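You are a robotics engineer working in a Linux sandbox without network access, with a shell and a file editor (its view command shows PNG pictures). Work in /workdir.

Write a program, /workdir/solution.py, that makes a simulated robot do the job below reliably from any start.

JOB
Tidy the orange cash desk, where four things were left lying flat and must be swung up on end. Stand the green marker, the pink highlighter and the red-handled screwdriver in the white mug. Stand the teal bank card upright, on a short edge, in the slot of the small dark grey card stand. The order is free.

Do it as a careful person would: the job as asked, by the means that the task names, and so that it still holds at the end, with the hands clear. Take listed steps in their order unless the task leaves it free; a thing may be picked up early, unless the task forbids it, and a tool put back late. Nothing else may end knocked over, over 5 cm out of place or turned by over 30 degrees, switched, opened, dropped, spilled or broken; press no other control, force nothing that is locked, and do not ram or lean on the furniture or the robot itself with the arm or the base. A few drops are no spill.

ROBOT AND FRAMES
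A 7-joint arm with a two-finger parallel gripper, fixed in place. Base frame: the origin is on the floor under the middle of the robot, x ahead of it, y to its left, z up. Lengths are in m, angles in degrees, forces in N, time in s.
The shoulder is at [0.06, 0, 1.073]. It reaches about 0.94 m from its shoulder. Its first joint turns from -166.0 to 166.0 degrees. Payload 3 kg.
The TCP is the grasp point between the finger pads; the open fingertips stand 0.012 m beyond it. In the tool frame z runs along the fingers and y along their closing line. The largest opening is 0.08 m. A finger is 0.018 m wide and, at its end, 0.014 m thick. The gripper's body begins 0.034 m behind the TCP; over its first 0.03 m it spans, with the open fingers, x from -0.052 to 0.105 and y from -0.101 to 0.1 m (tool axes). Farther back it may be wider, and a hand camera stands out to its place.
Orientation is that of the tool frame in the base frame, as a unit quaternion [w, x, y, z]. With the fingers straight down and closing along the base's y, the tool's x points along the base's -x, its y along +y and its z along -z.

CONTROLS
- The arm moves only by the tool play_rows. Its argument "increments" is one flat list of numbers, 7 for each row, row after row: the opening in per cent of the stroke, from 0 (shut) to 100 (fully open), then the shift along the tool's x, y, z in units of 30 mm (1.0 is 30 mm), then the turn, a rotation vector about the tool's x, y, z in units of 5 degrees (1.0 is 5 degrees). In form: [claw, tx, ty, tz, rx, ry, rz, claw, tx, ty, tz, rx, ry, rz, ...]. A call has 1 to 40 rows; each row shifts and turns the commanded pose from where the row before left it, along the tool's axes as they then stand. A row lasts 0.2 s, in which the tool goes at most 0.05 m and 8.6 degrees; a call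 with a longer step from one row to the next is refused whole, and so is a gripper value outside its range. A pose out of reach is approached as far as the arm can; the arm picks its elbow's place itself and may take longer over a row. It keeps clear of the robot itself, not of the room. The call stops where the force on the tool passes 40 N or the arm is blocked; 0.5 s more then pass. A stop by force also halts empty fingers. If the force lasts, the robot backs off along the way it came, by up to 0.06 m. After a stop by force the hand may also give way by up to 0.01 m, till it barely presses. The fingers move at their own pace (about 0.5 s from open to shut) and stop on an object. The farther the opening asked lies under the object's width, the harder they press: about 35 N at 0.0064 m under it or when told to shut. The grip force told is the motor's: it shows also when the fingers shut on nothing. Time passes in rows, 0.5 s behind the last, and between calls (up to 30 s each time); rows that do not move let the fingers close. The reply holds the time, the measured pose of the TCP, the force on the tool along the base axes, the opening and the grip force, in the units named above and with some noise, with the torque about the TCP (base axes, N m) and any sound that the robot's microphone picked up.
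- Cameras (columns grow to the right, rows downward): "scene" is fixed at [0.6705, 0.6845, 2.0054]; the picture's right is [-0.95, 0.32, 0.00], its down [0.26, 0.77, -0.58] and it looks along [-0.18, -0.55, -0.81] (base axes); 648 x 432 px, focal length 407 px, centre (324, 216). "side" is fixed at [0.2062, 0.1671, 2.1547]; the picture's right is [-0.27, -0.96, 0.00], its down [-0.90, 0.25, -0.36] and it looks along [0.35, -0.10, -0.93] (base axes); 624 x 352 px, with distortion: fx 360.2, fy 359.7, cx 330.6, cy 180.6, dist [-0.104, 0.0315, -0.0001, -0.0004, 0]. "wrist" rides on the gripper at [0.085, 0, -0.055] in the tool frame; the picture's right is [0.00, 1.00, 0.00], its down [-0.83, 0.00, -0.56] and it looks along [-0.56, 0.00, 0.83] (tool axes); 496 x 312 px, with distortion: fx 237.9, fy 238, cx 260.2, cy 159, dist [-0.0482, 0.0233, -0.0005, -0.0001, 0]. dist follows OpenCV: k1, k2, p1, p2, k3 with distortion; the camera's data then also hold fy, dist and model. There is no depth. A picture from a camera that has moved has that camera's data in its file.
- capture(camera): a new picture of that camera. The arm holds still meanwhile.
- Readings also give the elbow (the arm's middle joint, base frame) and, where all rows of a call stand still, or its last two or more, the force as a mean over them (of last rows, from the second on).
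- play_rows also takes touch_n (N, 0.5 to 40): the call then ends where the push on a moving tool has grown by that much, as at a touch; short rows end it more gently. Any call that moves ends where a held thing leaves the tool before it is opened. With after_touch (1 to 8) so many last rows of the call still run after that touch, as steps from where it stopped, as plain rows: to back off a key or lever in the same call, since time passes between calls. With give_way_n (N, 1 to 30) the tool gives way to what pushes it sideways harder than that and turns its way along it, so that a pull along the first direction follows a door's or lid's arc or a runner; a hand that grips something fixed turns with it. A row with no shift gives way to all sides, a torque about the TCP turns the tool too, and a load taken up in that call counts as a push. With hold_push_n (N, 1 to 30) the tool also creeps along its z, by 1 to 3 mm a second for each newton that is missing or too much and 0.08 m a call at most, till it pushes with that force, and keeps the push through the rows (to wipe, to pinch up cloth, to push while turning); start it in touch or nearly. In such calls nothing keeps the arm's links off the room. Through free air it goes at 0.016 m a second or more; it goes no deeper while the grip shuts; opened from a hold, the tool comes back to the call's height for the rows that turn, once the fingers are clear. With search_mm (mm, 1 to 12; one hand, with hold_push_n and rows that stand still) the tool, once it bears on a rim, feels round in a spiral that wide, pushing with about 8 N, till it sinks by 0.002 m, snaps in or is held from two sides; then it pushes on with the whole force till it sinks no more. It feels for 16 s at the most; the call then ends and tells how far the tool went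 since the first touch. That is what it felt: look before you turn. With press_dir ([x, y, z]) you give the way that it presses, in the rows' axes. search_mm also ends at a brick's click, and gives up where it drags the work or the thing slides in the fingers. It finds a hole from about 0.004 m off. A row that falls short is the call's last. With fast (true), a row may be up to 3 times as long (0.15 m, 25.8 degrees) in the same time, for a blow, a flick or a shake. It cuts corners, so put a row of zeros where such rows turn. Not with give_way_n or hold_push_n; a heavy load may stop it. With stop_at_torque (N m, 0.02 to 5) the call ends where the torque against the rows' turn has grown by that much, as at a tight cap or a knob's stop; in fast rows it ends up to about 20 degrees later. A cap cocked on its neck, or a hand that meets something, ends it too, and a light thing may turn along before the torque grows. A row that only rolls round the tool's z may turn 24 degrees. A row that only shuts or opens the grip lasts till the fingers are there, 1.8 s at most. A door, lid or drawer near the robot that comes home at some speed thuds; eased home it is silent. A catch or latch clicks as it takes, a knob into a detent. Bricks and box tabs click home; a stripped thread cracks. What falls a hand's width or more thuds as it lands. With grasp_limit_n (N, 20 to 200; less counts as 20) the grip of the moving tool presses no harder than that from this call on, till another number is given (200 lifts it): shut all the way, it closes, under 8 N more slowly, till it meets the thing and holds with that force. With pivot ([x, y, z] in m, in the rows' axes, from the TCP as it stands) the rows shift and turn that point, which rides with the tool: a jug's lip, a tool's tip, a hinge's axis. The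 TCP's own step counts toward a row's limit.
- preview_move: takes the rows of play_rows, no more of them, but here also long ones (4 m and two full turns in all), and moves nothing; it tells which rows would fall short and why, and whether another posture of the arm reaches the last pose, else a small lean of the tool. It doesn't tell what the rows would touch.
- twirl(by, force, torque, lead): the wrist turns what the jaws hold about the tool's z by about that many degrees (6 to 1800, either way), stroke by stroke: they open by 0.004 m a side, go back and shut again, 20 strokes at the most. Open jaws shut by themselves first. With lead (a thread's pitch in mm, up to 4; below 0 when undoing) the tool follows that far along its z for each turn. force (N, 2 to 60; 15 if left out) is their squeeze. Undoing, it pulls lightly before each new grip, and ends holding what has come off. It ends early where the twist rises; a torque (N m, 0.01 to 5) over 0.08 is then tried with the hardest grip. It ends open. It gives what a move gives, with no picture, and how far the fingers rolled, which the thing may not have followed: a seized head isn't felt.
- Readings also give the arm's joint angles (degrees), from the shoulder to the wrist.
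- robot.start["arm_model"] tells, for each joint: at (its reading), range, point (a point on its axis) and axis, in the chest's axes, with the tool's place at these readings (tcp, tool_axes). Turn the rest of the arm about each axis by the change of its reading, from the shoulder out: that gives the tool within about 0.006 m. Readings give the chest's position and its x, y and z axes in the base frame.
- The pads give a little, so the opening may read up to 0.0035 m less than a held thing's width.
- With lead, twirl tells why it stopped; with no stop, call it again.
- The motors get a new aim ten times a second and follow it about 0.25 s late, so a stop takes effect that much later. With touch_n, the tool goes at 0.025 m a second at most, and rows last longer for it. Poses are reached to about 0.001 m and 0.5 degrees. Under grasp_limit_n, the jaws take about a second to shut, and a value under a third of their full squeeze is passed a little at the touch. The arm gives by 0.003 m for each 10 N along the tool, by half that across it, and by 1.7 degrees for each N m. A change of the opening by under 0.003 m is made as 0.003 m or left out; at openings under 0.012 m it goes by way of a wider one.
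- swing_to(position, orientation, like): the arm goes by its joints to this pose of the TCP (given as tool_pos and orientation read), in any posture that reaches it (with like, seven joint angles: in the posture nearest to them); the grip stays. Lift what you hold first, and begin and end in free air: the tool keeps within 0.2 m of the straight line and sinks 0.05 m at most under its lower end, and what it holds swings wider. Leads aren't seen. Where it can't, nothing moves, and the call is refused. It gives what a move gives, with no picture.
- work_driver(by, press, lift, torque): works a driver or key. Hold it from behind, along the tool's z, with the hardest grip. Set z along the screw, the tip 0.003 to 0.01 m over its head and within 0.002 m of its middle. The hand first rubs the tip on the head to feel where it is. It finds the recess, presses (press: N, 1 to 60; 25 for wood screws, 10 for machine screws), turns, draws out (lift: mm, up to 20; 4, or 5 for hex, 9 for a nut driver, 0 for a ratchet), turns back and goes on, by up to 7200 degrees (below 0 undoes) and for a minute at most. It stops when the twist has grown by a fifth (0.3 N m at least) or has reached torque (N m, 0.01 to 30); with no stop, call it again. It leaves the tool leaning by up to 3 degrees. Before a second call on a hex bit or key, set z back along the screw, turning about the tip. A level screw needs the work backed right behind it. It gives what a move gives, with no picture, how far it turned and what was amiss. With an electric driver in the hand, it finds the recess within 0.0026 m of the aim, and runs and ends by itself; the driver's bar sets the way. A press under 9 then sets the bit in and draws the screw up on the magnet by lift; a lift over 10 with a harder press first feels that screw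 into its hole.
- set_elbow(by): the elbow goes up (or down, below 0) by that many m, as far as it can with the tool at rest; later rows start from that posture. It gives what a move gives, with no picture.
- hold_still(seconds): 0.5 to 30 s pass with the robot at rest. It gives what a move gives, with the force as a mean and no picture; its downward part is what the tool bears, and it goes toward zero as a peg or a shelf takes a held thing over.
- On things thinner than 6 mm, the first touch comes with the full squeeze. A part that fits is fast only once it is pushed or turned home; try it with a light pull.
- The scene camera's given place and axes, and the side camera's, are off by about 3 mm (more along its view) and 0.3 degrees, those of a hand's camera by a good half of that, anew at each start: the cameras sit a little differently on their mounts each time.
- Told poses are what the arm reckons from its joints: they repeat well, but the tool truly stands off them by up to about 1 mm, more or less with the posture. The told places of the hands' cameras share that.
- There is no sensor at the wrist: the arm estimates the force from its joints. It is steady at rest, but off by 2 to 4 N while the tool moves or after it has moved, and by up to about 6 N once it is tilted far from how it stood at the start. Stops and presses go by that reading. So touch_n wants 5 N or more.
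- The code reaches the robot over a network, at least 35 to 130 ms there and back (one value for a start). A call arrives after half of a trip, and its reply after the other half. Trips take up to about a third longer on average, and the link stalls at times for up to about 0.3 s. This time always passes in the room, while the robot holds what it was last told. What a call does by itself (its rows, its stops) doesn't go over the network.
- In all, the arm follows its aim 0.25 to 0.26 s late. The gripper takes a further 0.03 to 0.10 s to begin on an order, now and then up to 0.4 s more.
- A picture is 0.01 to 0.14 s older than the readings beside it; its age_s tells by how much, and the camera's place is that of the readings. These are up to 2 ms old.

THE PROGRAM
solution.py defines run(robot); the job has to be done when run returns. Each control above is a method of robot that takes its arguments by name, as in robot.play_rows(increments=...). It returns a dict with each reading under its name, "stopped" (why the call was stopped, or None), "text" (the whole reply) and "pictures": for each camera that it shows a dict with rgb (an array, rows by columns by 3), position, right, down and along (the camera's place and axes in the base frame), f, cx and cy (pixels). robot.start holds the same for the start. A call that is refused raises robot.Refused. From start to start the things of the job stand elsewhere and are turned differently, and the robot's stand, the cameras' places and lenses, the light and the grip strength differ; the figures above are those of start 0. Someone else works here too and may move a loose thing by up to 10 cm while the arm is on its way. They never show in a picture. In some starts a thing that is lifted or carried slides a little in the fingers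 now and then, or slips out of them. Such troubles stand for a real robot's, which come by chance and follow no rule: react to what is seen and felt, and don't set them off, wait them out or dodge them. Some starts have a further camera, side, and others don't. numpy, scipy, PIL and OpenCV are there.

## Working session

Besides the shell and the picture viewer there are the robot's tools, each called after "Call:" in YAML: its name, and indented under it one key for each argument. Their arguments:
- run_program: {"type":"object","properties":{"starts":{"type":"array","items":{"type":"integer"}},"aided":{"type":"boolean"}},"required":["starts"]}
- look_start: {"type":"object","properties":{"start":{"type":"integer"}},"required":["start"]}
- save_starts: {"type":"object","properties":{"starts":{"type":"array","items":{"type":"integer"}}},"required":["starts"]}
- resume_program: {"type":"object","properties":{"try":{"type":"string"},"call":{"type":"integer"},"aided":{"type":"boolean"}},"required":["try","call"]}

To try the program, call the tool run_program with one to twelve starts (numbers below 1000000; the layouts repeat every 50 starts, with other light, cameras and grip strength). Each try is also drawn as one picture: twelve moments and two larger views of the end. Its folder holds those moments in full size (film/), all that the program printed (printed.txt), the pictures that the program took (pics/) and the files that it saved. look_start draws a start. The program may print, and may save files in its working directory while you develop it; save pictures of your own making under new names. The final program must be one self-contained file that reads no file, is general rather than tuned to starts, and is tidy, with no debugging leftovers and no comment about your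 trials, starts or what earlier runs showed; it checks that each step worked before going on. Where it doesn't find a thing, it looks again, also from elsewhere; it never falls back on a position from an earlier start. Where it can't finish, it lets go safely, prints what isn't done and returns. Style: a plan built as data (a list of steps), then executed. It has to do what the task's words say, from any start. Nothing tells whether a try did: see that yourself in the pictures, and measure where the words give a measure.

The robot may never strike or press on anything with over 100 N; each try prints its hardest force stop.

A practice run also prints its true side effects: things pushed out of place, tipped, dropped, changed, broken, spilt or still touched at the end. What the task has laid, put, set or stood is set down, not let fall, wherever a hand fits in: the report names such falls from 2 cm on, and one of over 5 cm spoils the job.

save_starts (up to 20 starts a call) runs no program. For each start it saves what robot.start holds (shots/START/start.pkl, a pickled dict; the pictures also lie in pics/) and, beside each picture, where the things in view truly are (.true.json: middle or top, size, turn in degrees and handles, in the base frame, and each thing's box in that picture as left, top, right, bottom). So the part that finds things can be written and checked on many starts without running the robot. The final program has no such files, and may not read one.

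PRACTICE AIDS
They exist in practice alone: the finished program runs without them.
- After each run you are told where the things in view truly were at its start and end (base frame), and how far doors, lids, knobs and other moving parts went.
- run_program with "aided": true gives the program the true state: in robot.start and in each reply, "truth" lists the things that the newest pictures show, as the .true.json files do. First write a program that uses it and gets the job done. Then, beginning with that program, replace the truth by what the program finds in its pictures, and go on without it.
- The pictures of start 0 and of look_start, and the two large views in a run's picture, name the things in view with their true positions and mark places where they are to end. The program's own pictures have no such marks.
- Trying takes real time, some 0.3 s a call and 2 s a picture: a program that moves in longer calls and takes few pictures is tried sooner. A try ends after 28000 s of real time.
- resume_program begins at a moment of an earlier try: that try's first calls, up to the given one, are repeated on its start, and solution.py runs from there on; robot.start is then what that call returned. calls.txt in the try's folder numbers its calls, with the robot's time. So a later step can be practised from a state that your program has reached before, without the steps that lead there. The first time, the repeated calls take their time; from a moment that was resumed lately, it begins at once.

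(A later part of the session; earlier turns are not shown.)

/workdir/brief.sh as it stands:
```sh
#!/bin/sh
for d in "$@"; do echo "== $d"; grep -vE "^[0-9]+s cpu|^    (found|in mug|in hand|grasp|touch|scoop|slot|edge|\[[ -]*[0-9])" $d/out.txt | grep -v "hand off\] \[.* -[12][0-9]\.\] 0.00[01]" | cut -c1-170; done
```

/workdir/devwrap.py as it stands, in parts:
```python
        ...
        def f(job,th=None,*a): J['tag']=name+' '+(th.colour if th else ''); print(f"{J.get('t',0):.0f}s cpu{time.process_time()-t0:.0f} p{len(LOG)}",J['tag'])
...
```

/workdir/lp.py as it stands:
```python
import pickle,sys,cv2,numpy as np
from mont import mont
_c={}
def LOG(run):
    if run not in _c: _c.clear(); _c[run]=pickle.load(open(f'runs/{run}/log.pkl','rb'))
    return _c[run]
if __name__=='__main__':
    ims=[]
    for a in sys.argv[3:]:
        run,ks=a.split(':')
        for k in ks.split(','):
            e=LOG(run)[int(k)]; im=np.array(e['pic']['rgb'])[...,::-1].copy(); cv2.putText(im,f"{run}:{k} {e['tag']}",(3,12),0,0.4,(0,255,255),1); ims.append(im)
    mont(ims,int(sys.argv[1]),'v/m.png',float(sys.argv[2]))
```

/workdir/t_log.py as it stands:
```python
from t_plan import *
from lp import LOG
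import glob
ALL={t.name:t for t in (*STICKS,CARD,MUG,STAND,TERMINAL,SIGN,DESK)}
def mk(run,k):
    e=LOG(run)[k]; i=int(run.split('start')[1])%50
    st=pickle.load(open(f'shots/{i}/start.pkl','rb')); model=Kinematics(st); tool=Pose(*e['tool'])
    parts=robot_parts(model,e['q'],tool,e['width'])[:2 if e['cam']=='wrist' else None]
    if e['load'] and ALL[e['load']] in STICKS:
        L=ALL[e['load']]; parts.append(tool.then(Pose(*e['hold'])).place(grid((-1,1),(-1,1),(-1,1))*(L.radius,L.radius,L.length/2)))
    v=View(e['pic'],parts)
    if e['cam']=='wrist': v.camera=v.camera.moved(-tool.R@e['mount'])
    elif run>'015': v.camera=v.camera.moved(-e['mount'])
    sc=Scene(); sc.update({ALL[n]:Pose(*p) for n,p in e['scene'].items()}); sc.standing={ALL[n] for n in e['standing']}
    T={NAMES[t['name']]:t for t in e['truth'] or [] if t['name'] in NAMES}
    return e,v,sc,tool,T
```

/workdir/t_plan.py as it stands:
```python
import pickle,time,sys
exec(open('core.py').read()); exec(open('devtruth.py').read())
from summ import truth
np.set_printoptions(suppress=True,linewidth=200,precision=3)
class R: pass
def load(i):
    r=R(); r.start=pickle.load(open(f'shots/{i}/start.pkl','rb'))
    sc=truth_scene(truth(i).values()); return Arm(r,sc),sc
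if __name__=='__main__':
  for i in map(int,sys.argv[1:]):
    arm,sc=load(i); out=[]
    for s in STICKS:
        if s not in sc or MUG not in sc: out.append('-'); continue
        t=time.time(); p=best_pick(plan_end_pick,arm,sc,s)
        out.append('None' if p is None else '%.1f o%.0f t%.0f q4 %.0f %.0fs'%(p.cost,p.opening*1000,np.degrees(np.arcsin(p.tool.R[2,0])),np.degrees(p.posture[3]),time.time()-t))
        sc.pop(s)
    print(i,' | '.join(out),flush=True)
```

Call:
run_program:
  starts: [101,103,105,107,109,111,113,115,117,119]
  aided: true

```text
start 101: the program ran to its end; ended at 680 s after 444 calls; force stops 0; side effects: none; picture: runs/046_start101/film.png
truly, at the start (base frame, m): marker pen middle [0.095, 0.472, 1.119], turned 43.0 degrees; mug middle [0.322, 0.81, 1.157], turned 120.0 degrees; highlighter middle [0.483, 0.512, 1.118], turned -45.0 degrees; cross screwdriver middle [0.328, 0.462, 1.117], turned -45.0 degrees; bank card middle [0.037, 0.511, 1.11], turned -45.0 degrees; payment card stand first well top [0.428, 0.209, 1.122], turned -45.0 degrees; card terminal zero key middle [0.284, 0.277, 1.153], slid to -0.0 (shut 0.0, open 0.003); card terminal clear key middle [0.266, 0.296, 1.153], slid to -0.0 (shut 0.0, open 0.003); card terminal enter key middle [0.303, 0.259, 1.153], slid to -0.0 (shut 0.0, open 0.003); card terminal eight key middle [0.303, 0.296, 1.153], slid to -0.0 (shut 0.0, open 0.003); card terminal seven key middle [0.284, 0.314, 1.153], slid to -0.0 (shut 0.0, open 0.003); card terminal nine key middle [0.321, 0.277, 1.153], slid to -0.0 (shut 0.0, open 0.003); card terminal five key middle [0.321, 0.314, 1.153], slid to -0.0 (shut 0.0, open 0.003); card terminal four key middle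 [0.303, 0.332, 1.153], slid to -0.0 (shut 0.0, open 0.003); card terminal six key middle [0.339, 0.296, 1.153], slid to -0.0 (shut 0.0, open 0.003); card terminal two key middle [0.339, 0.332, 1.153], slid to -0.0 (shut 0.0, open 0.003)
truly, at the end (base frame, m): marker pen middle [0.343, 0.774, 1.185], turned -70.0 degrees; mug middle [0.322, 0.81, 1.157], turned 120.0 degrees; highlighter middle [0.324, 0.81, 1.178], turned 38.0 degrees; cross screwdriver middle [0.314, 0.775, 1.188], turned 137.0 degrees; bank card middle [0.427, 0.21, 1.165], turned 135.0 degrees; payment card stand first well top [0.426, 0.21, 1.122], turned -45.0 degrees; card terminal one key middle [0.321, 0.351, 1.153], slid to -0.0 (shut 0.0, open 0.003); card terminal four key middle [0.303, 0.332, 1.153], slid to -0.0 (shut 0.0, open 0.003); card terminal two key middle [0.339, 0.332, 1.153], slid to -0.0 (shut 0.0, open 0.003); cash desk upper drawer middle [0.387, 0.691, 0.926], slid to 0.0 (shut 0.0, open 0.328); card terminal middle [0.343, 0.336, 1.141], turned -45.0 degrees; card terminal seven key middle [0.284, 0.314, 1.153], slid to -0.0 (shut 0.0, open 0.003); card terminal five key middle [0.321, 0.314, 1.153], slid to -0.0 (shut 0.0, open 0.003)
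truly, parts that move: card terminal zero key slides from 0 (shut) to 3 (open) mm: -0 at the start, -0 to -0 on the way, -0 at the end; card terminal clear key slides from 0 (shut) to 3 (open) mm: -0 at the start, -0 to -0 on the way, -0 at the end; card terminal enter key slides from 0 (shut) to 3 (open) mm: -0 at the start, -0 to -0 on the way, -0 at the end; card terminal eight key slides from 0 (shut) to 3 (open) mm: -0 at the start, -0 to -0 on the way, -0 at the end; card terminal seven key slides from 0 (shut) to 3 (open) mm: -0 at the start, -0 to -0 on the way, -0 at the end; card terminal nine key slides from 0 (shut) to 3 (open) mm: -0 at the start, -0 to -0 on the way, -0 at the end; card terminal five key slides from 0 (shut) to 3 (open) mm: -0 at the start, -0 to -0 on the way, -0 at the end; card terminal four key slides from 0 (shut) to 3 (open) mm: -0 at the start, -0 to -0 on the way, -0 at the end

start 103: the program ran to its end; ended at 363 s after 246 calls; force stops 0; side effects: none; picture: runs/046_start103/film.png
truly, at the start (base frame, m): marker pen middle [0.429, 0.224, 1.119], turned 41.0 degrees; mug middle [0.679, 0.556, 1.157], turned 53.0 degrees; highlighter middle [0.534, 0.449, 1.118], turned -138.0 degrees; cross screwdriver middle [0.609, 0.145, 1.117], turned -90.0 degrees; bank card middle [0.437, 0.385, 1.11], turned -90.0 degrees; payment card stand first well top [0.5, -0.105, 1.122], turned -90.0 degrees
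truly, at the end (base frame, m): marker pen middle [0.683, 0.522, 1.185], turned -68.0 degrees; mug middle [0.679, 0.556, 1.157], turned 53.0 degrees; highlighter middle [0.663, 0.564, 1.178], turned 108.0 degrees; cross screwdriver middle [0.645, 0.533, 1.187], turned 147.0 degrees; bank card middle [0.502, -0.107, 1.165], turned 90.0 degrees; payment card stand first well top [0.5, -0.108, 1.122], turned -90.0 degrees
truly, parts that move: card terminal clear key slides from 0 (shut) to 3 (open) mm: -0 at the start, -0 to -0 on the way, -0 at the end; card terminal seven key slides from 0 (shut) to 3 (open) mm: -0 at the start, -0 to -0 on the way, -0 at the end; card terminal four key slides from 0 (shut) to 3 (open) mm: -0 at the start, -0 to -0 on the way, -0 at the end; card terminal one key slides from 0 (shut) to 3 (open) mm: -0 at the start, -0 to -0 on the way, -0 at the end; card terminal zero key slides from 0 (shut) to 3 (open) mm: -0 at the start, -0 to -0 on the way, -0 at the end; card terminal eight key slides from 0 (shut) to 3 (open) mm: -0 at the start, -0 to -0 on the way, -0 at the end; card terminal five key slides from 0 (shut) to 3 (open) mm: -0 at the start, -0 to -0 on the way, -0 at the end; card terminal two key slides from 0 (shut) to 3 (open) mm: -0 at the start, -0 to -0 on the way, -0 at the end

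start 105: the program ran to its end; ended at 415 s after 279 calls; force stops 0; side effects: none; picture: runs/046_start105/film.png
truly, at the start (base frame, m): marker pen middle [0.456, -0.134, 1.119], turned 48.0 degrees; mug middle [0.817, -0.383, 1.157], turned 30.0 degrees; highlighter middle [0.564, -0.247, 1.118], turned 128.0 degrees; cross screwdriver middle [0.462, -0.328, 1.117], turned -135.0 degrees; bank card middle [0.511, -0.037, 1.11], turned -135.0 degrees; payment card stand first well top [0.209, -0.428, 1.122], turned -135.0 degrees; card terminal enter key middle [0.259, -0.303, 1.153], slid to -0.0 (shut 0.0, open 0.003); card terminal nine key middle [0.277, -0.321, 1.153], slid to -0.0 (shut 0.0, open 0.003); card terminal six key middle [0.296, -0.339, 1.153], slid to -0.0 (shut 0.0, open 0.003); card terminal zero key middle [0.277, -0.284, 1.153], slid to -0.0 (shut 0.0, open 0.003); card terminal eight key middle [0.296, -0.303, 1.153], slid to -0.0 (shut 0.0, open 0.003); card terminal three key middle [0.314, -0.358, 1.153], slid to -0.0 (shut 0.0, open 0.003); card terminal five key middle [0.314, -0.321, 1.153], slid to -0.0 (shut 0.0, open 0.003); payment card stand middle [0.209, -0.428, 1.131], turned -135.0 degrees; card terminal clear key middle [0.296, -0.266, 1.153], slid to -0.0 (shut 0.0, open 0.003); card terminal two key middle [0.332, -0.339, 1.153], slid to -0.0 (shut 0.0, open 0.003)
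truly, at the end (base frame, m): marker pen middle [0.814, -0.374, 1.185], turned 67.0 degrees; mug middle [0.817, -0.383, 1.157], turned 30.0 degrees; highlighter middle [0.803, -0.416, 1.178], turned 93.0 degrees; cross screwdriver middle [0.776, -0.389, 1.188], turned 35.0 degrees; bank card middle [0.208, -0.425, 1.165], turned 45.0 degrees; payment card stand first well top [0.21, -0.426, 1.122], turned -135.0 degrees; card terminal one key middle [0.351, -0.321, 1.153], slid to -0.0 (shut 0.0, open 0.003); card terminal two key middle [0.332, -0.339, 1.153], slid to -0.0 (shut 0.0, open 0.003); card terminal middle [0.336, -0.343, 1.141], turned -135.0 degrees; card terminal four key middle [0.332, -0.303, 1.153], slid to -0.0 (shut 0.0, open 0.003); pay sign middle [0.421, -0.64, 1.153], turned -135.0 degrees; card terminal three key middle [0.314, -0.358, 1.153], slid to -0.0 (shut 0.0, open 0.003); card terminal five key middle [0.314, -0.321, 1.153], slid to -0.0 (shut 0.0, open 0.003); card terminal seven key middle [0.314, -0.284, 1.153], slid to -0.0 (shut 0.0, open 0.003)
truly, parts that move: card terminal enter key slides from 0 (shut) to 3 (open) mm: -0 at the start, -0 to -0 on the way, -0 at the end; card terminal nine key slides from 0 (shut) to 3 (open) mm: -0 at the start, -0 to -0 on the way, -0 at the end; card terminal six key slides from 0 (shut) to 3 (open) mm: -0 at the start, -0 to -0 on the way, -0 at the end; card terminal zero key slides from 0 (shut) to 3 (open) mm: -0 at the start, -0 to -0 on the way, -0 at the end; card terminal eight key slides from 0 (shut) to 3 (open) mm: -0 at the start, -0 to -0 on the way, -0 at the end; card terminal three key slides from 0 (shut) to 3 (open) mm: -0 at the start, -0 to -0 on the way, -0 at the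 end; card terminal five key slides from 0 (shut) to 3 (open) mm: -0 at the start, -0 to -0 on the way, -0 at the end; card terminal clear key slides from 0 (shut) to 3 (open) mm: -0 at the start, -0 to -0 on the way, -0 at the end

start 107: the program ran to its end; ended at 387 s after 247 calls; force stops 0; side effects: none; picture: runs/046_start107/film.png
truly, at the start (base frame, m): marker pen middle [0.375, 0.256, 1.119], turned 35.0 degrees; mug middle [0.747, 0.258, 1.157], turned -15.0 degrees; highlighter middle [0.706, 0.102, 1.118], turned 101.0 degrees; cross screwdriver middle [0.559, 0.095, 1.117], turned -90.0 degrees; bank card middle [0.387, 0.335, 1.11], turned -90.0 degrees; payment card stand first well top [0.45, -0.155, 1.122], turned -90.0 degrees; card terminal clear key middle [0.397, 0.021, 1.153], slid to -0.0 (shut 0.0, open 0.003); card terminal seven key middle [0.423, 0.021, 1.153], slid to -0.0 (shut 0.0, open 0.003); card terminal zero key middle [0.397, -0.005, 1.153], slid to -0.0 (shut 0.0, open 0.003); card terminal four key middle [0.449, 0.021, 1.153], slid to -0.0 (shut 0.0, open 0.003); card terminal eight key middle [0.423, -0.005, 1.153], slid to -0.0 (shut 0.0, open 0.003); card terminal enter key middle [0.397, -0.031, 1.153], slid to -0.0 (shut 0.0, open 0.003); card terminal five key middle [0.449, -0.005, 1.153], slid to -0.0 (shut 0.0, open 0.003); card terminal one key middle [0.475, 0.021, 1.153], slid to -0.0 (shut 0.0, open 0.003); card terminal nine key middle [0.423, -0.031, 1.153], slid to -0.0 (shut 0.0, open 0.003); card terminal two key middle [0.475, -0.005, 1.153], slid to -0.0 (shut 0.0, open 0.003)
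truly, at the end (base frame, m): marker pen middle [0.727, 0.286, 1.185], turned 107.0 degrees; mug middle [0.747, 0.258, 1.157], turned -15.0 degrees; highlighter middle [0.749, 0.251, 1.178], turned 148.0 degrees; cross screwdriver middle [0.709, 0.247, 1.188], turned 72.0 degrees; bank card middle [0.452, -0.157, 1.165], turned 90.0 degrees; payment card stand first well top [0.45, -0.158, 1.122], turned -90.0 degrees; card terminal one key middle [0.475, 0.021, 1.153], slid to -0.0 (shut 0.0, open 0.003); card terminal two key middle [0.475, -0.005, 1.153], slid to -0.0 (shut 0.0, open 0.003); card terminal four key middle [0.449, 0.021, 1.153], slid to -0.0 (shut 0.0, open 0.003); card terminal middle [0.48, -0.005, 1.141], turned -90.0 degrees; card terminal three key middle [0.475, -0.031, 1.153], slid to -0.0 (shut 0.0, open 0.003); card terminal five key middle [0.449, -0.005, 1.153], slid to -0.0 (shut 0.0, open 0.003); card terminal seven key middle [0.423, 0.021, 1.153], slid to -0.0 (shut 0.0, open 0.003); card terminal six key middle [0.449, -0.031, 1.153], slid to -0.0 (shut 0.0, open 0.003); card terminal eight key middle [0.423, -0.005, 1.153], slid to -0.0 (shut 0.0, open 0.003); card terminal clear key middle [0.397, 0.021, 1.153], slid to -0.0 (shut 0.0, open 0.003)
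truly, parts that move: card terminal clear key slides from 0 (shut) to 3 (open) mm: -0 at the start, -0 to -0 on the way, -0 at the end; card terminal seven key slides from 0 (shut) to 3 (open) mm: -0 at the start, -0 to -0 on the way, -0 at the end; card terminal zero key slides from 0 (shut) to 3 (open) mm: -0 at the start, -0 to -0 on the way, -0 at the end; card terminal four key slides from 0 (shut) to 3 (open) mm: -0 at the start, -0 to -0 on the way, -0 at the end; card terminal eight key slides from 0 (shut) to 3 (open) mm: -0 at the start, -0 to -0 on the way, -0 at the end; card terminal enter key slides from 0 (shut) to 3 (open) mm: -0 at the start, -0 to -0 on the way, -0 at the end; card terminal five key slides from 0 (shut) to 3 (open) mm: -0 at the start, -0 to -0 on the way, -0 at the end; card terminal one key slides from 0 (shut) to 3 (open) mm: -0 at the start, -0 to -0 on the way, -0 at the end

start 109: the program ran to its end; ended at 581 s after 391 calls; force stops 1, the hardest at 40 N; side effects: none; picture: runs/046_start109/film.png
truly, at the start (base frame, m): marker pen middle [0.142, 0.607, 1.119], turned -115.0 degrees; mug middle [0.246, 0.813, 1.157], turned -60.0 degrees; highlighter middle [0.457, 0.58, 1.118], turned 69.0 degrees; cross screwdriver middle [0.328, 0.462, 1.117], turned -45.0 degrees; bank card middle [0.037, 0.511, 1.11], turned -45.0 degrees; payment card stand first well top [0.428, 0.209, 1.122], turned -45.0 degrees; card terminal clear key middle [0.266, 0.296, 1.153], slid to -0.0 (shut 0.0, open 0.003); card terminal seven key middle [0.284, 0.314, 1.153], slid to -0.0 (shut 0.0, open 0.003); card terminal zero key middle [0.284, 0.277, 1.153], slid to -0.0 (shut 0.0, open 0.003); card terminal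 four key middle [0.303, 0.332, 1.153], slid to -0.0 (shut 0.0, open 0.003); card terminal eight key middle [0.303, 0.296, 1.153], slid to -0.0 (shut 0.0, open 0.003); card terminal enter key middle [0.303, 0.259, 1.153], slid to -0.0 (shut 0.0, open 0.003)
truly, at the end (base frame, m): marker pen middle [0.258, 0.815, 1.185], turned -46.0 degrees; mug middle [0.246, 0.813, 1.157], turned -60.0 degrees; highlighter middle [0.219, 0.843, 1.178], turned -50.0 degrees; cross screwdriver middle [0.218, 0.81, 1.188], turned 154.0 degrees; bank card middle [0.426, 0.208, 1.165], turned -45.0 degrees; payment card stand first well top [0.427, 0.21, 1.122], turned -45.0 degrees
truly, parts that move: card terminal clear key slides from 0 (shut) to 3 (open) mm: -0 at the start, -0 to -0 on the way, -0 at the end; card terminal seven key slides from 0 (shut) to 3 (open) mm: -0 at the start, -0 to -0 on the way, -0 at the end; card terminal zero key slides from 0 (shut) to 3 (open) mm: -0 at the start, -0 to -0 on the way, -0 at the end; card terminal four key slides from 0 (shut) to 3 (open) mm: -0 at the start, -0 to -0 on the way, -0 at the end; card terminal eight key slides from 0 (shut) to 3 (open) mm: -0 at the start, -0 to -0 on the way, -0 at the end; card terminal enter key slides from 0 (shut) to 3 (open) mm: -0 at the start, -0 to -0 on the way, -0 at the end; card terminal one key slides from 0 (shut) to 3 (open) mm: -0 at the start, -0 to -0 on the way, -0 at the end; card terminal five key slides from 0 (shut) to 3 (open) mm: -0 at the start, -0 to -0 on the way, -0 at the end

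start 111: the program ran to its end; ended at 361 s after 244 calls; force stops 0; side effects: none; picture: runs/046_start111/film.png
truly, at the start (base frame, m): marker pen middle [0.52, 0.411, 1.119], turned 17.0 degrees; mug middle [0.736, 0.258, 1.157], turned -26.0 degrees; highlighter middle [0.532, 0.208, 1.118], turned -129.0 degrees; cross screwdriver middle [0.559, 0.095, 1.117], turned -90.0 degrees; bank card middle [0.387, 0.335, 1.11], turned -90.0 degrees; payment card stand first well top [0.45, -0.155, 1.122], turned -90.0 degrees; card terminal clear key middle [0.397, 0.021, 1.153], slid to -0.0 (shut 0.0, open 0.003); card terminal seven key middle [0.423, 0.021, 1.153], slid to -0.0 (shut 0.0, open 0.003); card terminal four key middle [0.449, 0.021, 1.153], slid to -0.0 (shut 0.0, open 0.003); card terminal zero key middle [0.397, -0.005, 1.153], slid to -0.0 (shut 0.0, open 0.003); card terminal eight key middle [0.423, -0.005, 1.153], slid to -0.0 (shut 0.0, open 0.003); card terminal one key middle [0.475, 0.021, 1.153], slid to -0.0 (shut 0.0, open 0.003); card terminal five key middle [0.449, -0.005, 1.153], slid to -0.0 (shut 0.0, open 0.003); card terminal enter key middle [0.397, -0.031, 1.153], slid to -0.0 (shut 0.0, open 0.003)
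truly, at the end (base frame, m): marker pen middle [0.721, 0.291, 1.185], turned -86.0 degrees; mug middle [0.736, 0.258, 1.157], turned -26.0 degrees; highlighter middle [0.736, 0.249, 1.178], turned 137.0 degrees; cross screwdriver middle [0.697, 0.254, 1.188], turned 85.0 degrees; bank card middle [0.451, -0.156, 1.165], turned 90.0 degrees; payment card stand first well top [0.45, -0.157, 1.122], turned -90.0 degrees; card terminal one key middle [0.475, 0.021, 1.153], slid to -0.0 (shut 0.0, open 0.003); card terminal four key middle [0.449, 0.021, 1.153], slid to -0.0 (shut 0.0, open 0.003); card terminal two key middle [0.475, -0.005, 1.153], slid to -0.0 (shut 0.0, open 0.003); card terminal seven key middle [0.423, 0.021, 1.153], slid to -0.0 (shut 0.0, open 0.003); card terminal middle [0.48, -0.005, 1.141], turned -90.0 degrees
truly, parts that move: card terminal clear key slides from 0 (shut) to 3 (open) mm: -0 at the start, -0 to -0 on the way, -0 at the end; card terminal seven key slides from 0 (shut) to 3 (open) mm: -0 at the start, -0 to -0 on the way, -0 at the end; card terminal four key slides from 0 (shut) to 3 (open) mm: -0 at the start, -0 to -0 on the way, -0 at the end; card terminal zero key slides from 0 (shut) to 3 (open) mm: -0 at the start, -0 to -0 on the way, -0 at the end; card terminal eight key slides from 0 (shut) to 3 (open) mm: -0 at the start, -0 to -0 on the way, -0 at the end; card terminal one key slides from 0 (shut) to 3 (open) mm: -0 at the start, -0 to -0 on the way, -0 at the end; card terminal five key slides from 0 (shut) to 3 (open) mm: -0 at the start, -0 to -0 on the way, -0 at the end; card terminal enter key slides from 0 (shut) to 3 (open) mm: -0 at the start, -0 to -0 on the way, -0 at the end

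start 113: the program ran to its end; ended at 431 s after 286 calls; force stops 0; side effects: none; picture: runs/046_start113/film.png
truly, at the start (base frame, m): marker pen middle [0.519, 0.25, 1.119], turned 100.0 degrees; mug middle [0.548, 0.401, 1.157], turned 127.0 degrees; highlighter middle [0.74, 0.383, 1.118], turned -125.0 degrees; cross screwdriver middle [0.609, 0.145, 1.117], turned -90.0 degrees; bank card middle [0.437, 0.385, 1.11], turned -90.0 degrees; payment card stand first well top [0.5, -0.105, 1.122], turned -90.0 degrees; card terminal clear key middle [0.447, 0.071, 1.153], slid to -0.0 (shut 0.0, open 0.003); card terminal zero key middle [0.447, 0.045, 1.153], slid to -0.0 (shut 0.0, open 0.003); card terminal seven key middle [0.473, 0.071, 1.153], slid to -0.0 (shut 0.0, open 0.003); card terminal enter key middle [0.447, 0.019, 1.153], slid to -0.0 (shut 0.0, open 0.003); card terminal eight key middle [0.473, 0.045, 1.153], slid to -0.0 (shut 0.0, open 0.003); card terminal four key middle [0.499, 0.071, 1.153], slid to -0.0 (shut 0.0, open 0.003); card terminal nine key middle [0.473, 0.019, 1.153], slid to -0.0 (shut 0.0, open 0.003); card terminal five key middle [0.499, 0.045, 1.153], slid to -0.0 (shut 0.0, open 0.003); card terminal one key middle [0.525, 0.071, 1.153], slid to -0.0 (shut 0.0, open 0.003); card terminal six key middle [0.499, 0.019, 1.153], slid to -0.0 (shut 0.0, open 0.003)
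truly, at the end (base frame, m): marker pen middle [0.557, 0.411, 1.184], turned -84.0 degrees; mug middle [0.548, 0.401, 1.157], turned 127.0 degrees; highlighter middle [0.581, 0.38, 1.178], turned -27.0 degrees; cross screwdriver middle [0.537, 0.375, 1.187], turned 142.0 degrees; bank card middle [0.498, -0.104, 1.165], turned 90.0 degrees; payment card stand first well top [0.5, -0.103, 1.122], turned -90.0 degrees; card terminal one key middle [0.525, 0.071, 1.153], slid to -0.0 (shut 0.0, open 0.003); card terminal four key middle [0.499, 0.071, 1.153], slid to -0.0 (shut 0.0, open 0.003); card terminal seven key middle [0.473, 0.071, 1.153], slid to -0.0 (shut 0.0, open 0.003); card terminal clear key middle [0.447, 0.071, 1.153], slid to -0.0 (shut 0.0, open 0.003); card terminal two key middle [0.525, 0.045, 1.153], slid to -0.0 (shut 0.0, open 0.003); card terminal five key middle [0.499, 0.045, 1.153], slid to -0.0 (shut 0.0, open 0.003); card terminal eight key middle [0.473, 0.045, 1.153], slid to -0.0 (shut 0.0, open 0.003); card terminal middle [0.53, 0.045, 1.141], turned -90.0 degrees; card terminal zero key middle [0.447, 0.045, 1.153], slid to -0.0 (shut 0.0, open 0.003); card terminal three key middle [0.525, 0.019, 1.153], slid to -0.0 (shut 0.0, open 0.003)
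truly, parts that move: card terminal clear key slides from 0 (shut) to 3 (open) mm: -0 at the start, -0 to -0 on the way, -0 at the end; card terminal zero key slides from 0 (shut) to 3 (open) mm: -0 at the start, -0 to -0 on the way, -0 at the end; card terminal seven key slides from 0 (shut) to 3 (open) mm: -0 at the start, -0 to -0 on the way, -0 at the end; card terminal enter key slides from 0 (shut) to 3 (open) mm: -0 at the start, -0 to -0 on the way, -0 at the end; card terminal eight key slides from 0 (shut) to 3 (open) mm: -0 at the start, -0 to -0 on the way, -0 at the end; card terminal four key slides from 0 (shut) to 3 (open) mm: -0 at the start, -0 to -0 on the way, -0 at the end; card terminal nine key slides from 0 (shut) to 3 (open) mm: -0 at the start, -0 to -0 on the way, -0 at the end; card terminal five key slides from 0 (shut) to 3 (open) mm: -0 at the start, -0 to -0 on the way, -0 at the end

start 115: the program ran to its end; ended at 489 s after 332 calls; force stops 0; side effects: none; picture: runs/046_start115/film.png
truly, at the start (base frame, m): marker pen middle [0.485, -0.172, 1.119], turned 132.0 degrees; mug middle [0.831, -0.304, 1.157], turned 140.0 degrees; highlighter middle [0.57, -0.444, 1.118], turned -147.0 degrees; cross screwdriver middle [0.462, -0.328, 1.117], turned -135.0 degrees; bank card middle [0.511, -0.037, 1.11], turned -135.0 degrees; payment card stand first well top [0.209, -0.428, 1.122], turned -135.0 degrees; card terminal zero key middle [0.277, -0.284, 1.153], slid to -0.0 (shut 0.0, open 0.003); card terminal clear key middle [0.296, -0.266, 1.153], slid to -0.0 (shut 0.0, open 0.003); card terminal enter key middle [0.259, -0.303, 1.153], slid to -0.0 (shut 0.0, open 0.003); card terminal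 eight key middle [0.296, -0.303, 1.153], slid to -0.0 (shut 0.0, open 0.003); card terminal seven key middle [0.314, -0.284, 1.153], slid to -0.0 (shut 0.0, open 0.003); card terminal nine key middle [0.277, -0.321, 1.153], slid to -0.0 (shut 0.0, open 0.003); card terminal five key middle [0.314, -0.321, 1.153], slid to -0.0 (shut 0.0, open 0.003); card terminal four key middle [0.332, -0.303, 1.153], slid to -0.0 (shut 0.0, open 0.003); card terminal six key middle [0.296, -0.339, 1.153], slid to -0.0 (shut 0.0, open 0.003); card terminal two key middle [0.332, -0.339, 1.153], slid to -0.0 (shut 0.0, open 0.003)
truly, at the end (base frame, m): marker pen middle [0.836, -0.294, 1.184], turned -72.0 degrees; mug middle [0.831, -0.304, 1.157], turned 140.0 degrees; highlighter middle [0.842, -0.314, 1.178], turned -71.0 degrees; cross screwdriver middle [0.821, -0.323, 1.187], turned -112.0 degrees; bank card middle [0.206, -0.428, 1.165], turned 45.0 degrees; payment card stand first well top [0.207, -0.43, 1.122], turned -135.0 degrees
truly, parts that move: card terminal zero key slides from 0 (shut) to 3 (open) mm: -0 at the start, -0 to -0 on the way, -0 at the end; card terminal clear key slides from 0 (shut) to 3 (open) mm: -0 at the start, -0 to -0 on the way, -0 at the end; card terminal enter key slides from 0 (shut) to 3 (open) mm: -0 at the start, -0 to -0 on the way, -0 at the end; card terminal eight key slides from 0 (shut) to 3 (open) mm: -0 at the start, -0 to -0 on the way, -0 at the end; card terminal seven key slides from 0 (shut) to 3 (open) mm: -0 at the start, -0 to -0 on the way, -0 at the end; card terminal nine key slides from 0 (shut) to 3 (open) mm: -0 at the start, -0 to -0 on the way, -0 at the end; card terminal five key slides from 0 (shut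) to 3 (open) mm: -0 at the start, -0 to -0 on the way, -0 at the end; card terminal four key slides from 0 (shut) to 3 (open) mm: -0 at the start, -0 to -0 on the way, -0 at the end

start 117: the program ran to its end; ended at 361 s after 253 calls; force stops 0; side effects: none; picture: runs/046_start117/film.png
truly, at the start (base frame, m): marker pen middle [0.449, 0.297, 1.119], turned -22.0 degrees; mug middle [0.658, 0.276, 1.157], turned 32.0 degrees; highlighter middle [0.825, 0.198, 1.118], turned -101.0 degrees; cross screwdriver middle [0.609, 0.145, 1.117], turned -90.0 degrees; bank card middle [0.437, 0.385, 1.11], turned -90.0 degrees; payment card stand first well top [0.5, -0.105, 1.122], turned -90.0 degrees; card terminal clear key middle [0.447, 0.071, 1.153], slid to -0.0 (shut 0.0, open 0.003); card terminal seven key middle [0.473, 0.071, 1.153], slid to -0.0 (shut 0.0, open 0.003); card terminal zero key middle [0.447, 0.045, 1.153], slid to -0.0 (shut 0.0, open 0.003); card terminal four key middle [0.499, 0.071, 1.153], slid to -0.0 (shut 0.0, open 0.003); card terminal eight key middle [0.473, 0.045, 1.153], slid to -0.0 (shut 0.0, open 0.003); card terminal enter key middle [0.447, 0.019, 1.153], slid to -0.0 (shut 0.0, open 0.003); card terminal one key middle [0.525, 0.071, 1.153], slid to -0.0 (shut 0.0, open 0.003); card terminal five key middle [0.499, 0.045, 1.153], slid to -0.0 (shut 0.0, open 0.003); card terminal nine key middle [0.473, 0.019, 1.153], slid to -0.0 (shut 0.0, open 0.003); card terminal two key middle [0.525, 0.045, 1.153], slid to -0.0 (shut 0.0, open 0.003)
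truly, at the end (base frame, m): marker pen middle [0.629, 0.283, 1.184], turned -21.0 degrees; mug middle [0.658, 0.275, 1.157], turned 30.0 degrees; highlighter middle [0.647, 0.282, 1.175], turned 127.0 degrees; cross screwdriver middle [0.634, 0.264, 1.177], turned 66.0 degrees; bank card middle [0.501, -0.106, 1.165], turned 90.0 degrees; payment card stand first well top [0.5, -0.107, 1.122], turned -90.0 degrees; card terminal one key middle [0.525, 0.071, 1.153], slid to -0.0 (shut 0.0, open 0.003); card terminal four key middle [0.499, 0.071, 1.153], slid to -0.0 (shut 0.0, open 0.003); card terminal two key middle [0.525, 0.045, 1.153], slid to -0.0 (shut 0.0, open 0.003); card terminal seven key middle [0.473, 0.071, 1.153], slid to -0.0 (shut 0.0, open 0.003); card terminal five key middle [0.499, 0.045, 1.153], slid to -0.0 (shut 0.0, open 0.003); card terminal middle [0.53, 0.045, 1.141], turned -90.0 degrees; card terminal three key middle [0.525, 0.019, 1.153], slid to -0.0 (shut 0.0, open 0.003); card terminal clear key middle [0.447, 0.071, 1.153], slid to -0.0 (shut 0.0, open 0.003); card terminal eight key middle [0.473, 0.045, 1.153], slid to -0.0 (shut 0.0, open 0.003); card terminal six key middle [0.499, 0.019, 1.153], slid to -0.0 (shut 0.0, open 0.003)
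truly, parts that move: card terminal clear key slides from 0 (shut) to 3 (open) mm: -0 at the start, -0 to -0 on the way, -0 at the end; card terminal seven key slides from 0 (shut) to 3 (open) mm: -0 at the start, -0 to -0 on the way, -0 at the end; card terminal zero key slides from 0 (shut) to 3 (open) mm: -0 at the start, -0 to -0 on the way, -0 at the end; card terminal four key slides from 0 (shut) to 3 (open) mm: -0 at the start, -0 to -0 on the way, -0 at the end; card terminal eight key slides from 0 (shut) to 3 (open) mm: -0 at the start, -0 to -0 on the way, -0 at the end; card terminal enter key slides from 0 (shut) to 3 (open) mm: -0 at the start, -0 to -0 on the way, -0 at the end; card terminal one key slides from 0 (shut) to 3 (open) mm: -0 at the start, -0 to -0 on the way, -0 at the end; card terminal five key slides from 0 (shut) to 3 (open) mm: -0 at the start, -0 to -0 on the way, -0 at the end

start 119: the program ran to its end; ended at 381 s after 250 calls; force stops 0; side effects: none; picture: runs/046_start119/film.png
truly, at the start (base frame, m): marker pen middle [0.463, 0.28, 1.119], turned -74.0 degrees; mug middle [0.499, 0.563, 1.157], turned -88.0 degrees; highlighter middle [0.698, 0.398, 1.118], turned -118.0 degrees; cross screwdriver middle [0.609, 0.195, 1.117], turned -90.0 degrees; bank card middle [0.437, 0.435, 1.11], turned -90.0 degrees; payment card stand first well top [0.5, -0.055, 1.122], turned -90.0 degrees; card terminal enter key middle [0.447, 0.069, 1.153], slid to -0.0 (shut 0.0, open 0.003); card terminal zero key middle [0.447, 0.095, 1.153], slid to -0.0 (shut 0.0, open 0.003); card terminal nine key middle [0.473, 0.069, 1.153], slid to -0.0 (shut 0.0, open 0.003); card terminal clear key middle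 [0.447, 0.121, 1.153], slid to -0.0 (shut 0.0, open 0.003); card terminal eight key middle [0.473, 0.095, 1.153], slid to -0.0 (shut 0.0, open 0.003); card terminal seven key middle [0.473, 0.121, 1.153], slid to -0.0 (shut 0.0, open 0.003); card terminal six key middle [0.499, 0.069, 1.153], slid to -0.0 (shut 0.0, open 0.003); card terminal five key middle [0.499, 0.095, 1.153], slid to -0.0 (shut 0.0, open 0.003); card terminal four key middle [0.499, 0.121, 1.153], slid to -0.0 (shut 0.0, open 0.003); card terminal three key middle [0.525, 0.069, 1.153], slid to -0.0 (shut 0.0, open 0.003)
truly, at the end (base frame, m): marker pen middle [0.516, 0.576, 1.185], turned 162.0 degrees; mug middle [0.499, 0.563, 1.157], turned -88.0 degrees; highlighter middle [0.492, 0.603, 1.178], turned 114.0 degrees; cross screwdriver middle [0.497, 0.573, 1.176], turned 131.0 degrees; bank card middle [0.501, -0.053, 1.165], turned 90.0 degrees; payment card stand first well top [0.5, -0.053, 1.122], turned -90.0 degrees
truly, parts that move: card terminal enter key slides from 0 (shut) to 3 (open) mm: -0 at the start, -0 to -0 on the way, -0 at the end; card terminal zero key slides from 0 (shut) to 3 (open) mm: -0 at the start, -0 to -0 on the way, -0 at the end; card terminal nine key slides from 0 (shut) to 3 (open) mm: -0 at the start, -0 to -0 on the way, -0 at the end; card terminal clear key slides from 0 (shut) to 3 (open) mm: -0 at the start, -0 to -0 on the way, -0 at the end; card terminal eight key slides from 0 (shut) to 3 (open) mm: -0 at the start, -0 to -0 on the way, -0 at the end; card terminal seven key slides from 0 (shut) to 3 (open) mm: -0 at the start, -0 to -0 on the way, -0 at the end; card terminal six key slides from 0 (shut) to 3 (open) mm: -0 at the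 start, -0 to -0 on the way, -0 at the end; card terminal five key slides from 0 (shut) to 3 (open) mm: -0 at the start, -0 to -0 on the way, -0 at the end
```

```bash
cd /workdir && ./brief.sh runs/046_start* | grep -v "NOT in mug\|^    \[stop\].*left the tool" | cut -c1-150; grep -B6 -A3 "force" runs/046_start109/out.txt | cut -c1-200; for r in 117 119; do sed -n '/pick_up red/,/locate teal/p' runs/046_start$r/out.txt | cut -c1-150; done; python3 t_lean2.py 046 046
```

```text
== runs/046_start101
    [truly moved] pink highlighter [0.483, 0.512, 1.118] [0.426, 0.458, 1.118] pick_up pink 15
pink highlighter, pick_up: the pink highlighter is no longer where it was
   [HOLD CHANGED] pink before err [ 0 -3 -1] after err [ 1  0 -3] 1.0
red-handled screwdriver, pick_up: the hand could not back out (stopped in row 4: the held thing left the tool; the commanded pose is now the measured 
teal bank card, square_up: the move was cut short (stopped in row 7: the held thing left the tool; the commanded pose is now the measured one)
teal bank card, square_up: the move was cut short (stopped in row 25: the held thing left the tool; the commanded pose is now the measured one)
    [other posture] [86.7, -53.4, -35.8, 109.4, -24.4, 100.5, -26.6] [108. -66. -36. 107. -38. 111. -13.]
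All four things stand where they should.
END 679.5 [('green', [1.116, 1.253], 99), ('cool', [1.11, 1.205], 0), ('pink', [1.117, 1.239], 90), ('red', [1.116, 1.26], 9), ('teal', [1.122, 1.208]
== runs/046_start103
All four things stand where they should.
END 363.0 [('green', [1.116, 1.253], 96), ('cool', [1.11, 1.205], 0), ('pink', [1.116, 1.24], 85), ('red', [1.115, 1.259], 11), ('teal', [1.122, 1.208
== runs/046_start105
    [truly moved] pink highlighter [0.564, -0.247, 1.118] [0.577, -0.187, 1.118] pick_up pink 17
pink highlighter, pick_up: the pink highlighter is no longer where it was
All four things stand where they should.
END 414.7 [('green', [1.117, 1.253], 90), ('cool', [1.11, 1.205], 0), ('pink', [1.116, 1.24], 83), ('red', [1.116, 1.26], 8), ('teal', [1.122, 1.207],
== runs/046_start107
    [truly moved] green marker [0.375, 0.256, 1.119] [0.446, 0.218, 1.12] pick_up green 33
green marker, pick_up: the green marker was moved
All four things stand where they should.
END 386.8 [('green', [1.117, 1.253], 98), ('cool', [1.11, 1.205], 0), ('pink', [1.116, 1.24], 84), ('red', [1.115, 1.26], 9), ('teal', [1.122, 1.208],
== runs/046_start109
pink highlighter, stand_in_mug: the move was cut short (stopped in row 6: the held thing left the tool; the commanded pose is now the measured one)
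pink highlighter, pick_up: the pink highlighter slipped out of the fingers
    [refused] swing_to [58.3, 9.2, 6.9, 99.2, -18.7, 45.5, -145.2] [79.4, 31.1, 8.6, 46.5, -20.0, 72.4, -184.6]
   [HOLD CHANGED] pink before err [ 0 -4  1] after err [ 0  2 -1] 4.0
    [stop] play_rows stopped in row 4: the force on the tool passed its limit at 40 N (the readings are from af [-0.1334, 0.6294, 1.1252] [0.6, 0.5, 0
teal bank card, square_up: the move was cut short (stopped in row 4: the held thing left the tool; the commanded pose is now the measured one)
All four things stand where they should.
END 581.2 [('green', [1.116, 1.253], 97), ('cool', [1.11, 1.205], 0), ('pink', [1.116, 1.24], 84), ('red', [1.116, 1.26], 7), ('teal', [1.122, 1.208],
== runs/046_start111
    [other posture] [-3.6, 13.7, -36.0, 57.0, 48.0, 102.4, 92.5] [-22.  11. -11.  58.  41. 100.  95.]
All four things stand where they should.
END 361.0 [('green', [1.116, 1.253], 95), ('cool', [1.11, 1.205], 0), ('pink', [1.117, 1.24], 82), ('red', [1.116, 1.26], 10), ('teal', [1.122, 1.208]
== runs/046_start113
    [truly moved] pink highlighter [0.74, 0.383, 1.118] [0.672, 0.321, 1.119] pick_up pink 16
pink highlighter, pick_up: the pink highlighter is no longer where it was
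    [truly moved] pink highlighter [0.672, 0.321, 1.119] [0.734, 0.316, 1.119] set_down  26
All four things stand where they should.
END 430.9 [('green', [1.116, 1.253], 93), ('cool', [1.11, 1.205], 0), ('pink', [1.116, 1.24], 94), ('red', [1.115, 1.259], 12), ('teal', [1.122, 1.208
== runs/046_start115
green marker, pick_up: the green marker is no longer where it was
    [refused] swing_to [-25.9, 2.5, -2.2, 96.1, 7.0, 100.1, -159.2] [-13.2, 28.9, 2.0, 48.3, -28.3, 74.6, -115.6]
   [HOLD CHANGED] green before err [-5  2  0] after err [ 1 -3  3] 2.0
    [sound] heard: thud 235.5
red-handled screwdriver, pick_up: the red-handled screwdriver slipped out of the fingers
   [HOLD CHANGED] red before err [0 0 1] after err [ 2  0 -1] 5.0
teal bank card, check_slot: the card does not stand in the slot
All four things stand where they should.
END 488.4 [('green', [1.116, 1.253], 100), ('cool', [1.11, 1.205], 0), ('pink', [1.116, 1.24], 93), ('red', [1.115, 1.259], 12), ('teal', [1.122, 1.20
== runs/046_start117
   [HOLD CHANGED] pink before err [1 0 3] after err [ 3 -2 -1] 0.0
    [in hand off] [-8. -2.  3.] 0.016 pic 40
    [in hand off] [-8. -2.  3.] 0.016 pic 42
All four things stand where they should.
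END 361.0 [('green', [1.116, 1.253], 103), ('cool', [1.11, 1.205], 0), ('pink', [1.116, 1.235], 114), ('red', [1.113, 1.24], 34), ('teal', [1.122, 1.2
== runs/046_start119
   [HOLD CHANGED] red before err [-1  1 -1] after err [ -3   1 -11] 4.0
    [in hand off] [11.  1.  3.] 0.0125 pic 58
    [in hand off] [11.  1.  4.] 0.0125 pic 60
    [in hand off] [11.  1.  3.] 0.0125 pic 62
All four things stand where they should.
END 381.1 [('green', [1.117, 1.253], 91), ('cool', [1.11, 1.205], 0), ('pink', [1.116, 1.24], 92), ('red', [1.112, 1.241], 34), ('teal', [1.122, 1.208
310s cpu63 p91 locate teal
    found card stand [ 0.124 -0.374  0.   ] err [ 0 -1  0]
319s cpu64 p94 slide_over_edge teal
    found teal bank card [0.057 0.115 0.   ] err [ 0 -1  0]
    scoop [0.014 0.333] [ 0. 42.] 1.0
    found teal bank card [0.017 0.32  0.   ] err [-1 -1  0]
    [stop] play_rows stopped in row 4: the force on the tool passed its limit at 40 N (the readings are from af [-0.1334, 0.6294, 1.1252] [0.6, 0.5, 0.7] 378.2
    found teal bank card [0.013 0.332 0.   ] err [-1 -1  0]
385s cpu71 p104 scoop_up teal
    scoop [0.014 0.332] [-0. 42.] -1.0
185s cpu41 p51 pick_up red
    grasp tilt -1.0 width 0.0127
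202s cpu43 p54 stand_in_mug red
    in hand red before err [ 0 -1  3] after err [ 0 -1  3] 0.0
    touch [-0.8 -0.6  8.6]
235s cpu46 p62 check_mug red
    found white mug [ 0.266 -0.003  0.   ] err [ 0 -2  0]
    in mug pink err [ 0 -1 -2] lean 22.0 [1.116, 1.235]
    in mug green err [-3 -7 -2] lean 14.0 [1.116, 1.253]
    in mug red err [ 6 -8  7] lean 19.0 [1.113, 1.24]
242s cpu48 p64 locate teal
170s cpu39 p51 pick_up red
    grasp tilt -1.0 width 0.0125
190s cpu41 p54 stand_in_mug red
   [HOLD CHANGED] red before err [-1  1 -1] after err [ -3   1 -11] 4.0
    [in hand off] [11.  1.  3.] 0.0125 pic 58
    in hand red before err [ -2   1 -11] after err [ -2   1 -11] 0.0
    [in hand off] [11.  1.  4.] 0.0125 pic 60
    [in hand off] [11.  1.  3.] 0.0125 pic 62
239s cpu46 p64 check_mug red
    found white mug [0.121 0.265 0.   ] err [1 1 0]
    in mug pink err [ 2  0 -1] lean 8.0 [1.116, 1.24]
    in mug green err [ 3  1 -1] lean 1.0 [1.117, 1.253]
    in mug red err [ -9 -11  11] lean 11.0 [1.112, 1.241]
247s cpu48 p66 locate teal
046_start101 lean 5 tip [18. -0.] z2 mugerr [-1.  1.] true held [24.  1.] 6 1.116 after [26.  0.] 9 end 9 tool z [-95.  30.] y [30. 95.]
046_start103 lean 6 tip [18. -1.] z2 mugerr [-1. -1.] true held [24.  1.] 6 1.116 after [25.  3.] 11 end 11 tool z [-57. -82.] y [ 82. -57.]
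046_start105 lean 5 tip [17. -1.] z-0 mugerr [-1.  2.] true held [24. -0.] 5 1.116 after [25. -4.] 8 end 8 tool z [-59.  81.] y [80. 59.]
046_start107 lean 7 tip [17.  0.] z2 mugerr [-1.  1.] true held [25.  1.] 7 1.116 after [26. -4.] 9 end 9 tool z [-43.  90.] y [90. 43.]
046_start109 lean 6 tip [18. -3.] z-1 mugerr [-0.  0.] true held [25. -3.] 6 1.116 after [27. -2.] 7 end 7 tool z [-99. -10.] y [-10.  99.]
046_start111 lean 6 tip [16. -1.] z2 mugerr [-1. -0.] true held [26.  0.] 6 1.116 after [25. -7.] 10 end 10 tool z [-39.  92.] y [91. 40.]
046_start113 lean 7 tip [16.  0.] z-0 mugerr [-1. -0.] true held [23. -1.] 7 1.116 after [24.  6.] 12 end 12 tool z [-37. -93.] y [-92.  37.]
046_start115 lean 6 tip [18. -1.] z-0 mugerr [-2. -0.] true held [27. -3.] 11 1.116 after [24. -3.] 12 end 12 tool z [-87.  45.] y [-47. -88.]
046_start117 lean 5 tip [18. -0.] z3 mugerr [-0.  1.] true held [26.  0.] 6 1.116 after [ 7. -5.] 34 end 34 tool z [-30.  95.] y [95. 30.]
046_start119 lean 5 tip [19. -0.] z-5 mugerr [-2.  0.] true held [24. -0.] 9 1.122 after [8. 1.] 34 end 34 tool z [-78.  62.] y [62. 78.]
```

```bash
cd /workdir && sed -n '/square_up/,$p' runs/046_start115/out.txt | cut -c1-150; cat t_d8.py | head -30; cat > t_x.py <<'E'
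from t_log import *
L=LOG('046_start115')
ks=[k for k,e in enumerate(L) if e['cam']=='wrist' and k>=[j for j,f in enumerate(L) if 'check_slot' in f['tag']][0]]
print([(k,L[k]['tag']) for k in ks])
E
python3 t_x.py
```

```text
391s cpu75 p108 square_up teal
    touch [ 0.9  0.8 15.6]
    [in hand off] [ -2.   0. -18.] 0.001 pic 110
    edge 0.43 err [0 0 0]
    edge hold [-2.8  0.5 22. ] 0.001
429s cpu76 p111 stand_in_slot teal
    slot 0.88 err [-1  0  0]
    touch [-0.2  0.2  2.9]
456s cpu76 p112 check_slot teal
teal bank card, check_slot: the card does not stand in the slot
463s cpu77 p114 locate teal
    found card stand [ 0.12  -0.371  0.   ] err [0 1 0]
471s cpu77 p119 check_slot teal
478s cpu78 p121 check_all cool
    found white mug [0.491 0.162 0.   ] err [1 0 0]
    in mug pink err [ 6  5 -3] lean 16.0 [1.116, 1.24]
    in mug green err [ 0 -1 -1] lean 11.0 [1.116, 1.253]
    in mug red err [ 4 -2 -1] lean 15.0 [1.115, 1.259]
All four things stand where they should.
END 488.4 [('green', [1.116, 1.253], 100), ('cool', [1.11, 1.205], 0), ('pink', [1.116, 1.24], 93), ('red', [1.115, 1.259], 12), ('teal', [1.122, 1.20
from t_c8 import *
for n in args:
    arm,scene,stick=case(n); pose, others = scene[stick], scene.solids(but=[stick, DESK, CARD]); print(n)
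    for stroke, quarter, end in grid((0.03,0.05,0.08),(1,3),(-1,1)):
        way = heading(bearing(pose.R[:, 2]) + quarter * np.pi / 2)
        track = pushed(stick, pose, end, np.outer([*np.linspace(0, stroke + 0.005, 8), stroke - 0.007], way))
        space, after = gap(others, track.place(stick.balls()[0]), stick.radius), track.pick(-1)
        chain, cost = pushing_chain(scene, stick, way, stroke, end)
        found = arm.options(chain, np.isfinite(cost), 2)
        print(stroke,end,way.round(2),space[0].round(3),space.min().round(3),np.isfinite(cost).sum(),len(found.index),len(arm.options(chain[1:], np.isfinite(cost), 2).index),bool(plan_any_pick(arm, scene, stick, after)))
[(112, 'check_slot teal'), (113, 'check_slot teal'), (116, 'locate teal'), (117, 'locate teal'), (118, 'locate teal'), (119, 'check_slot teal'), (120, 'check_slot teal'), (123, 'check_all cool'), (124, 'check_all cool')]
```

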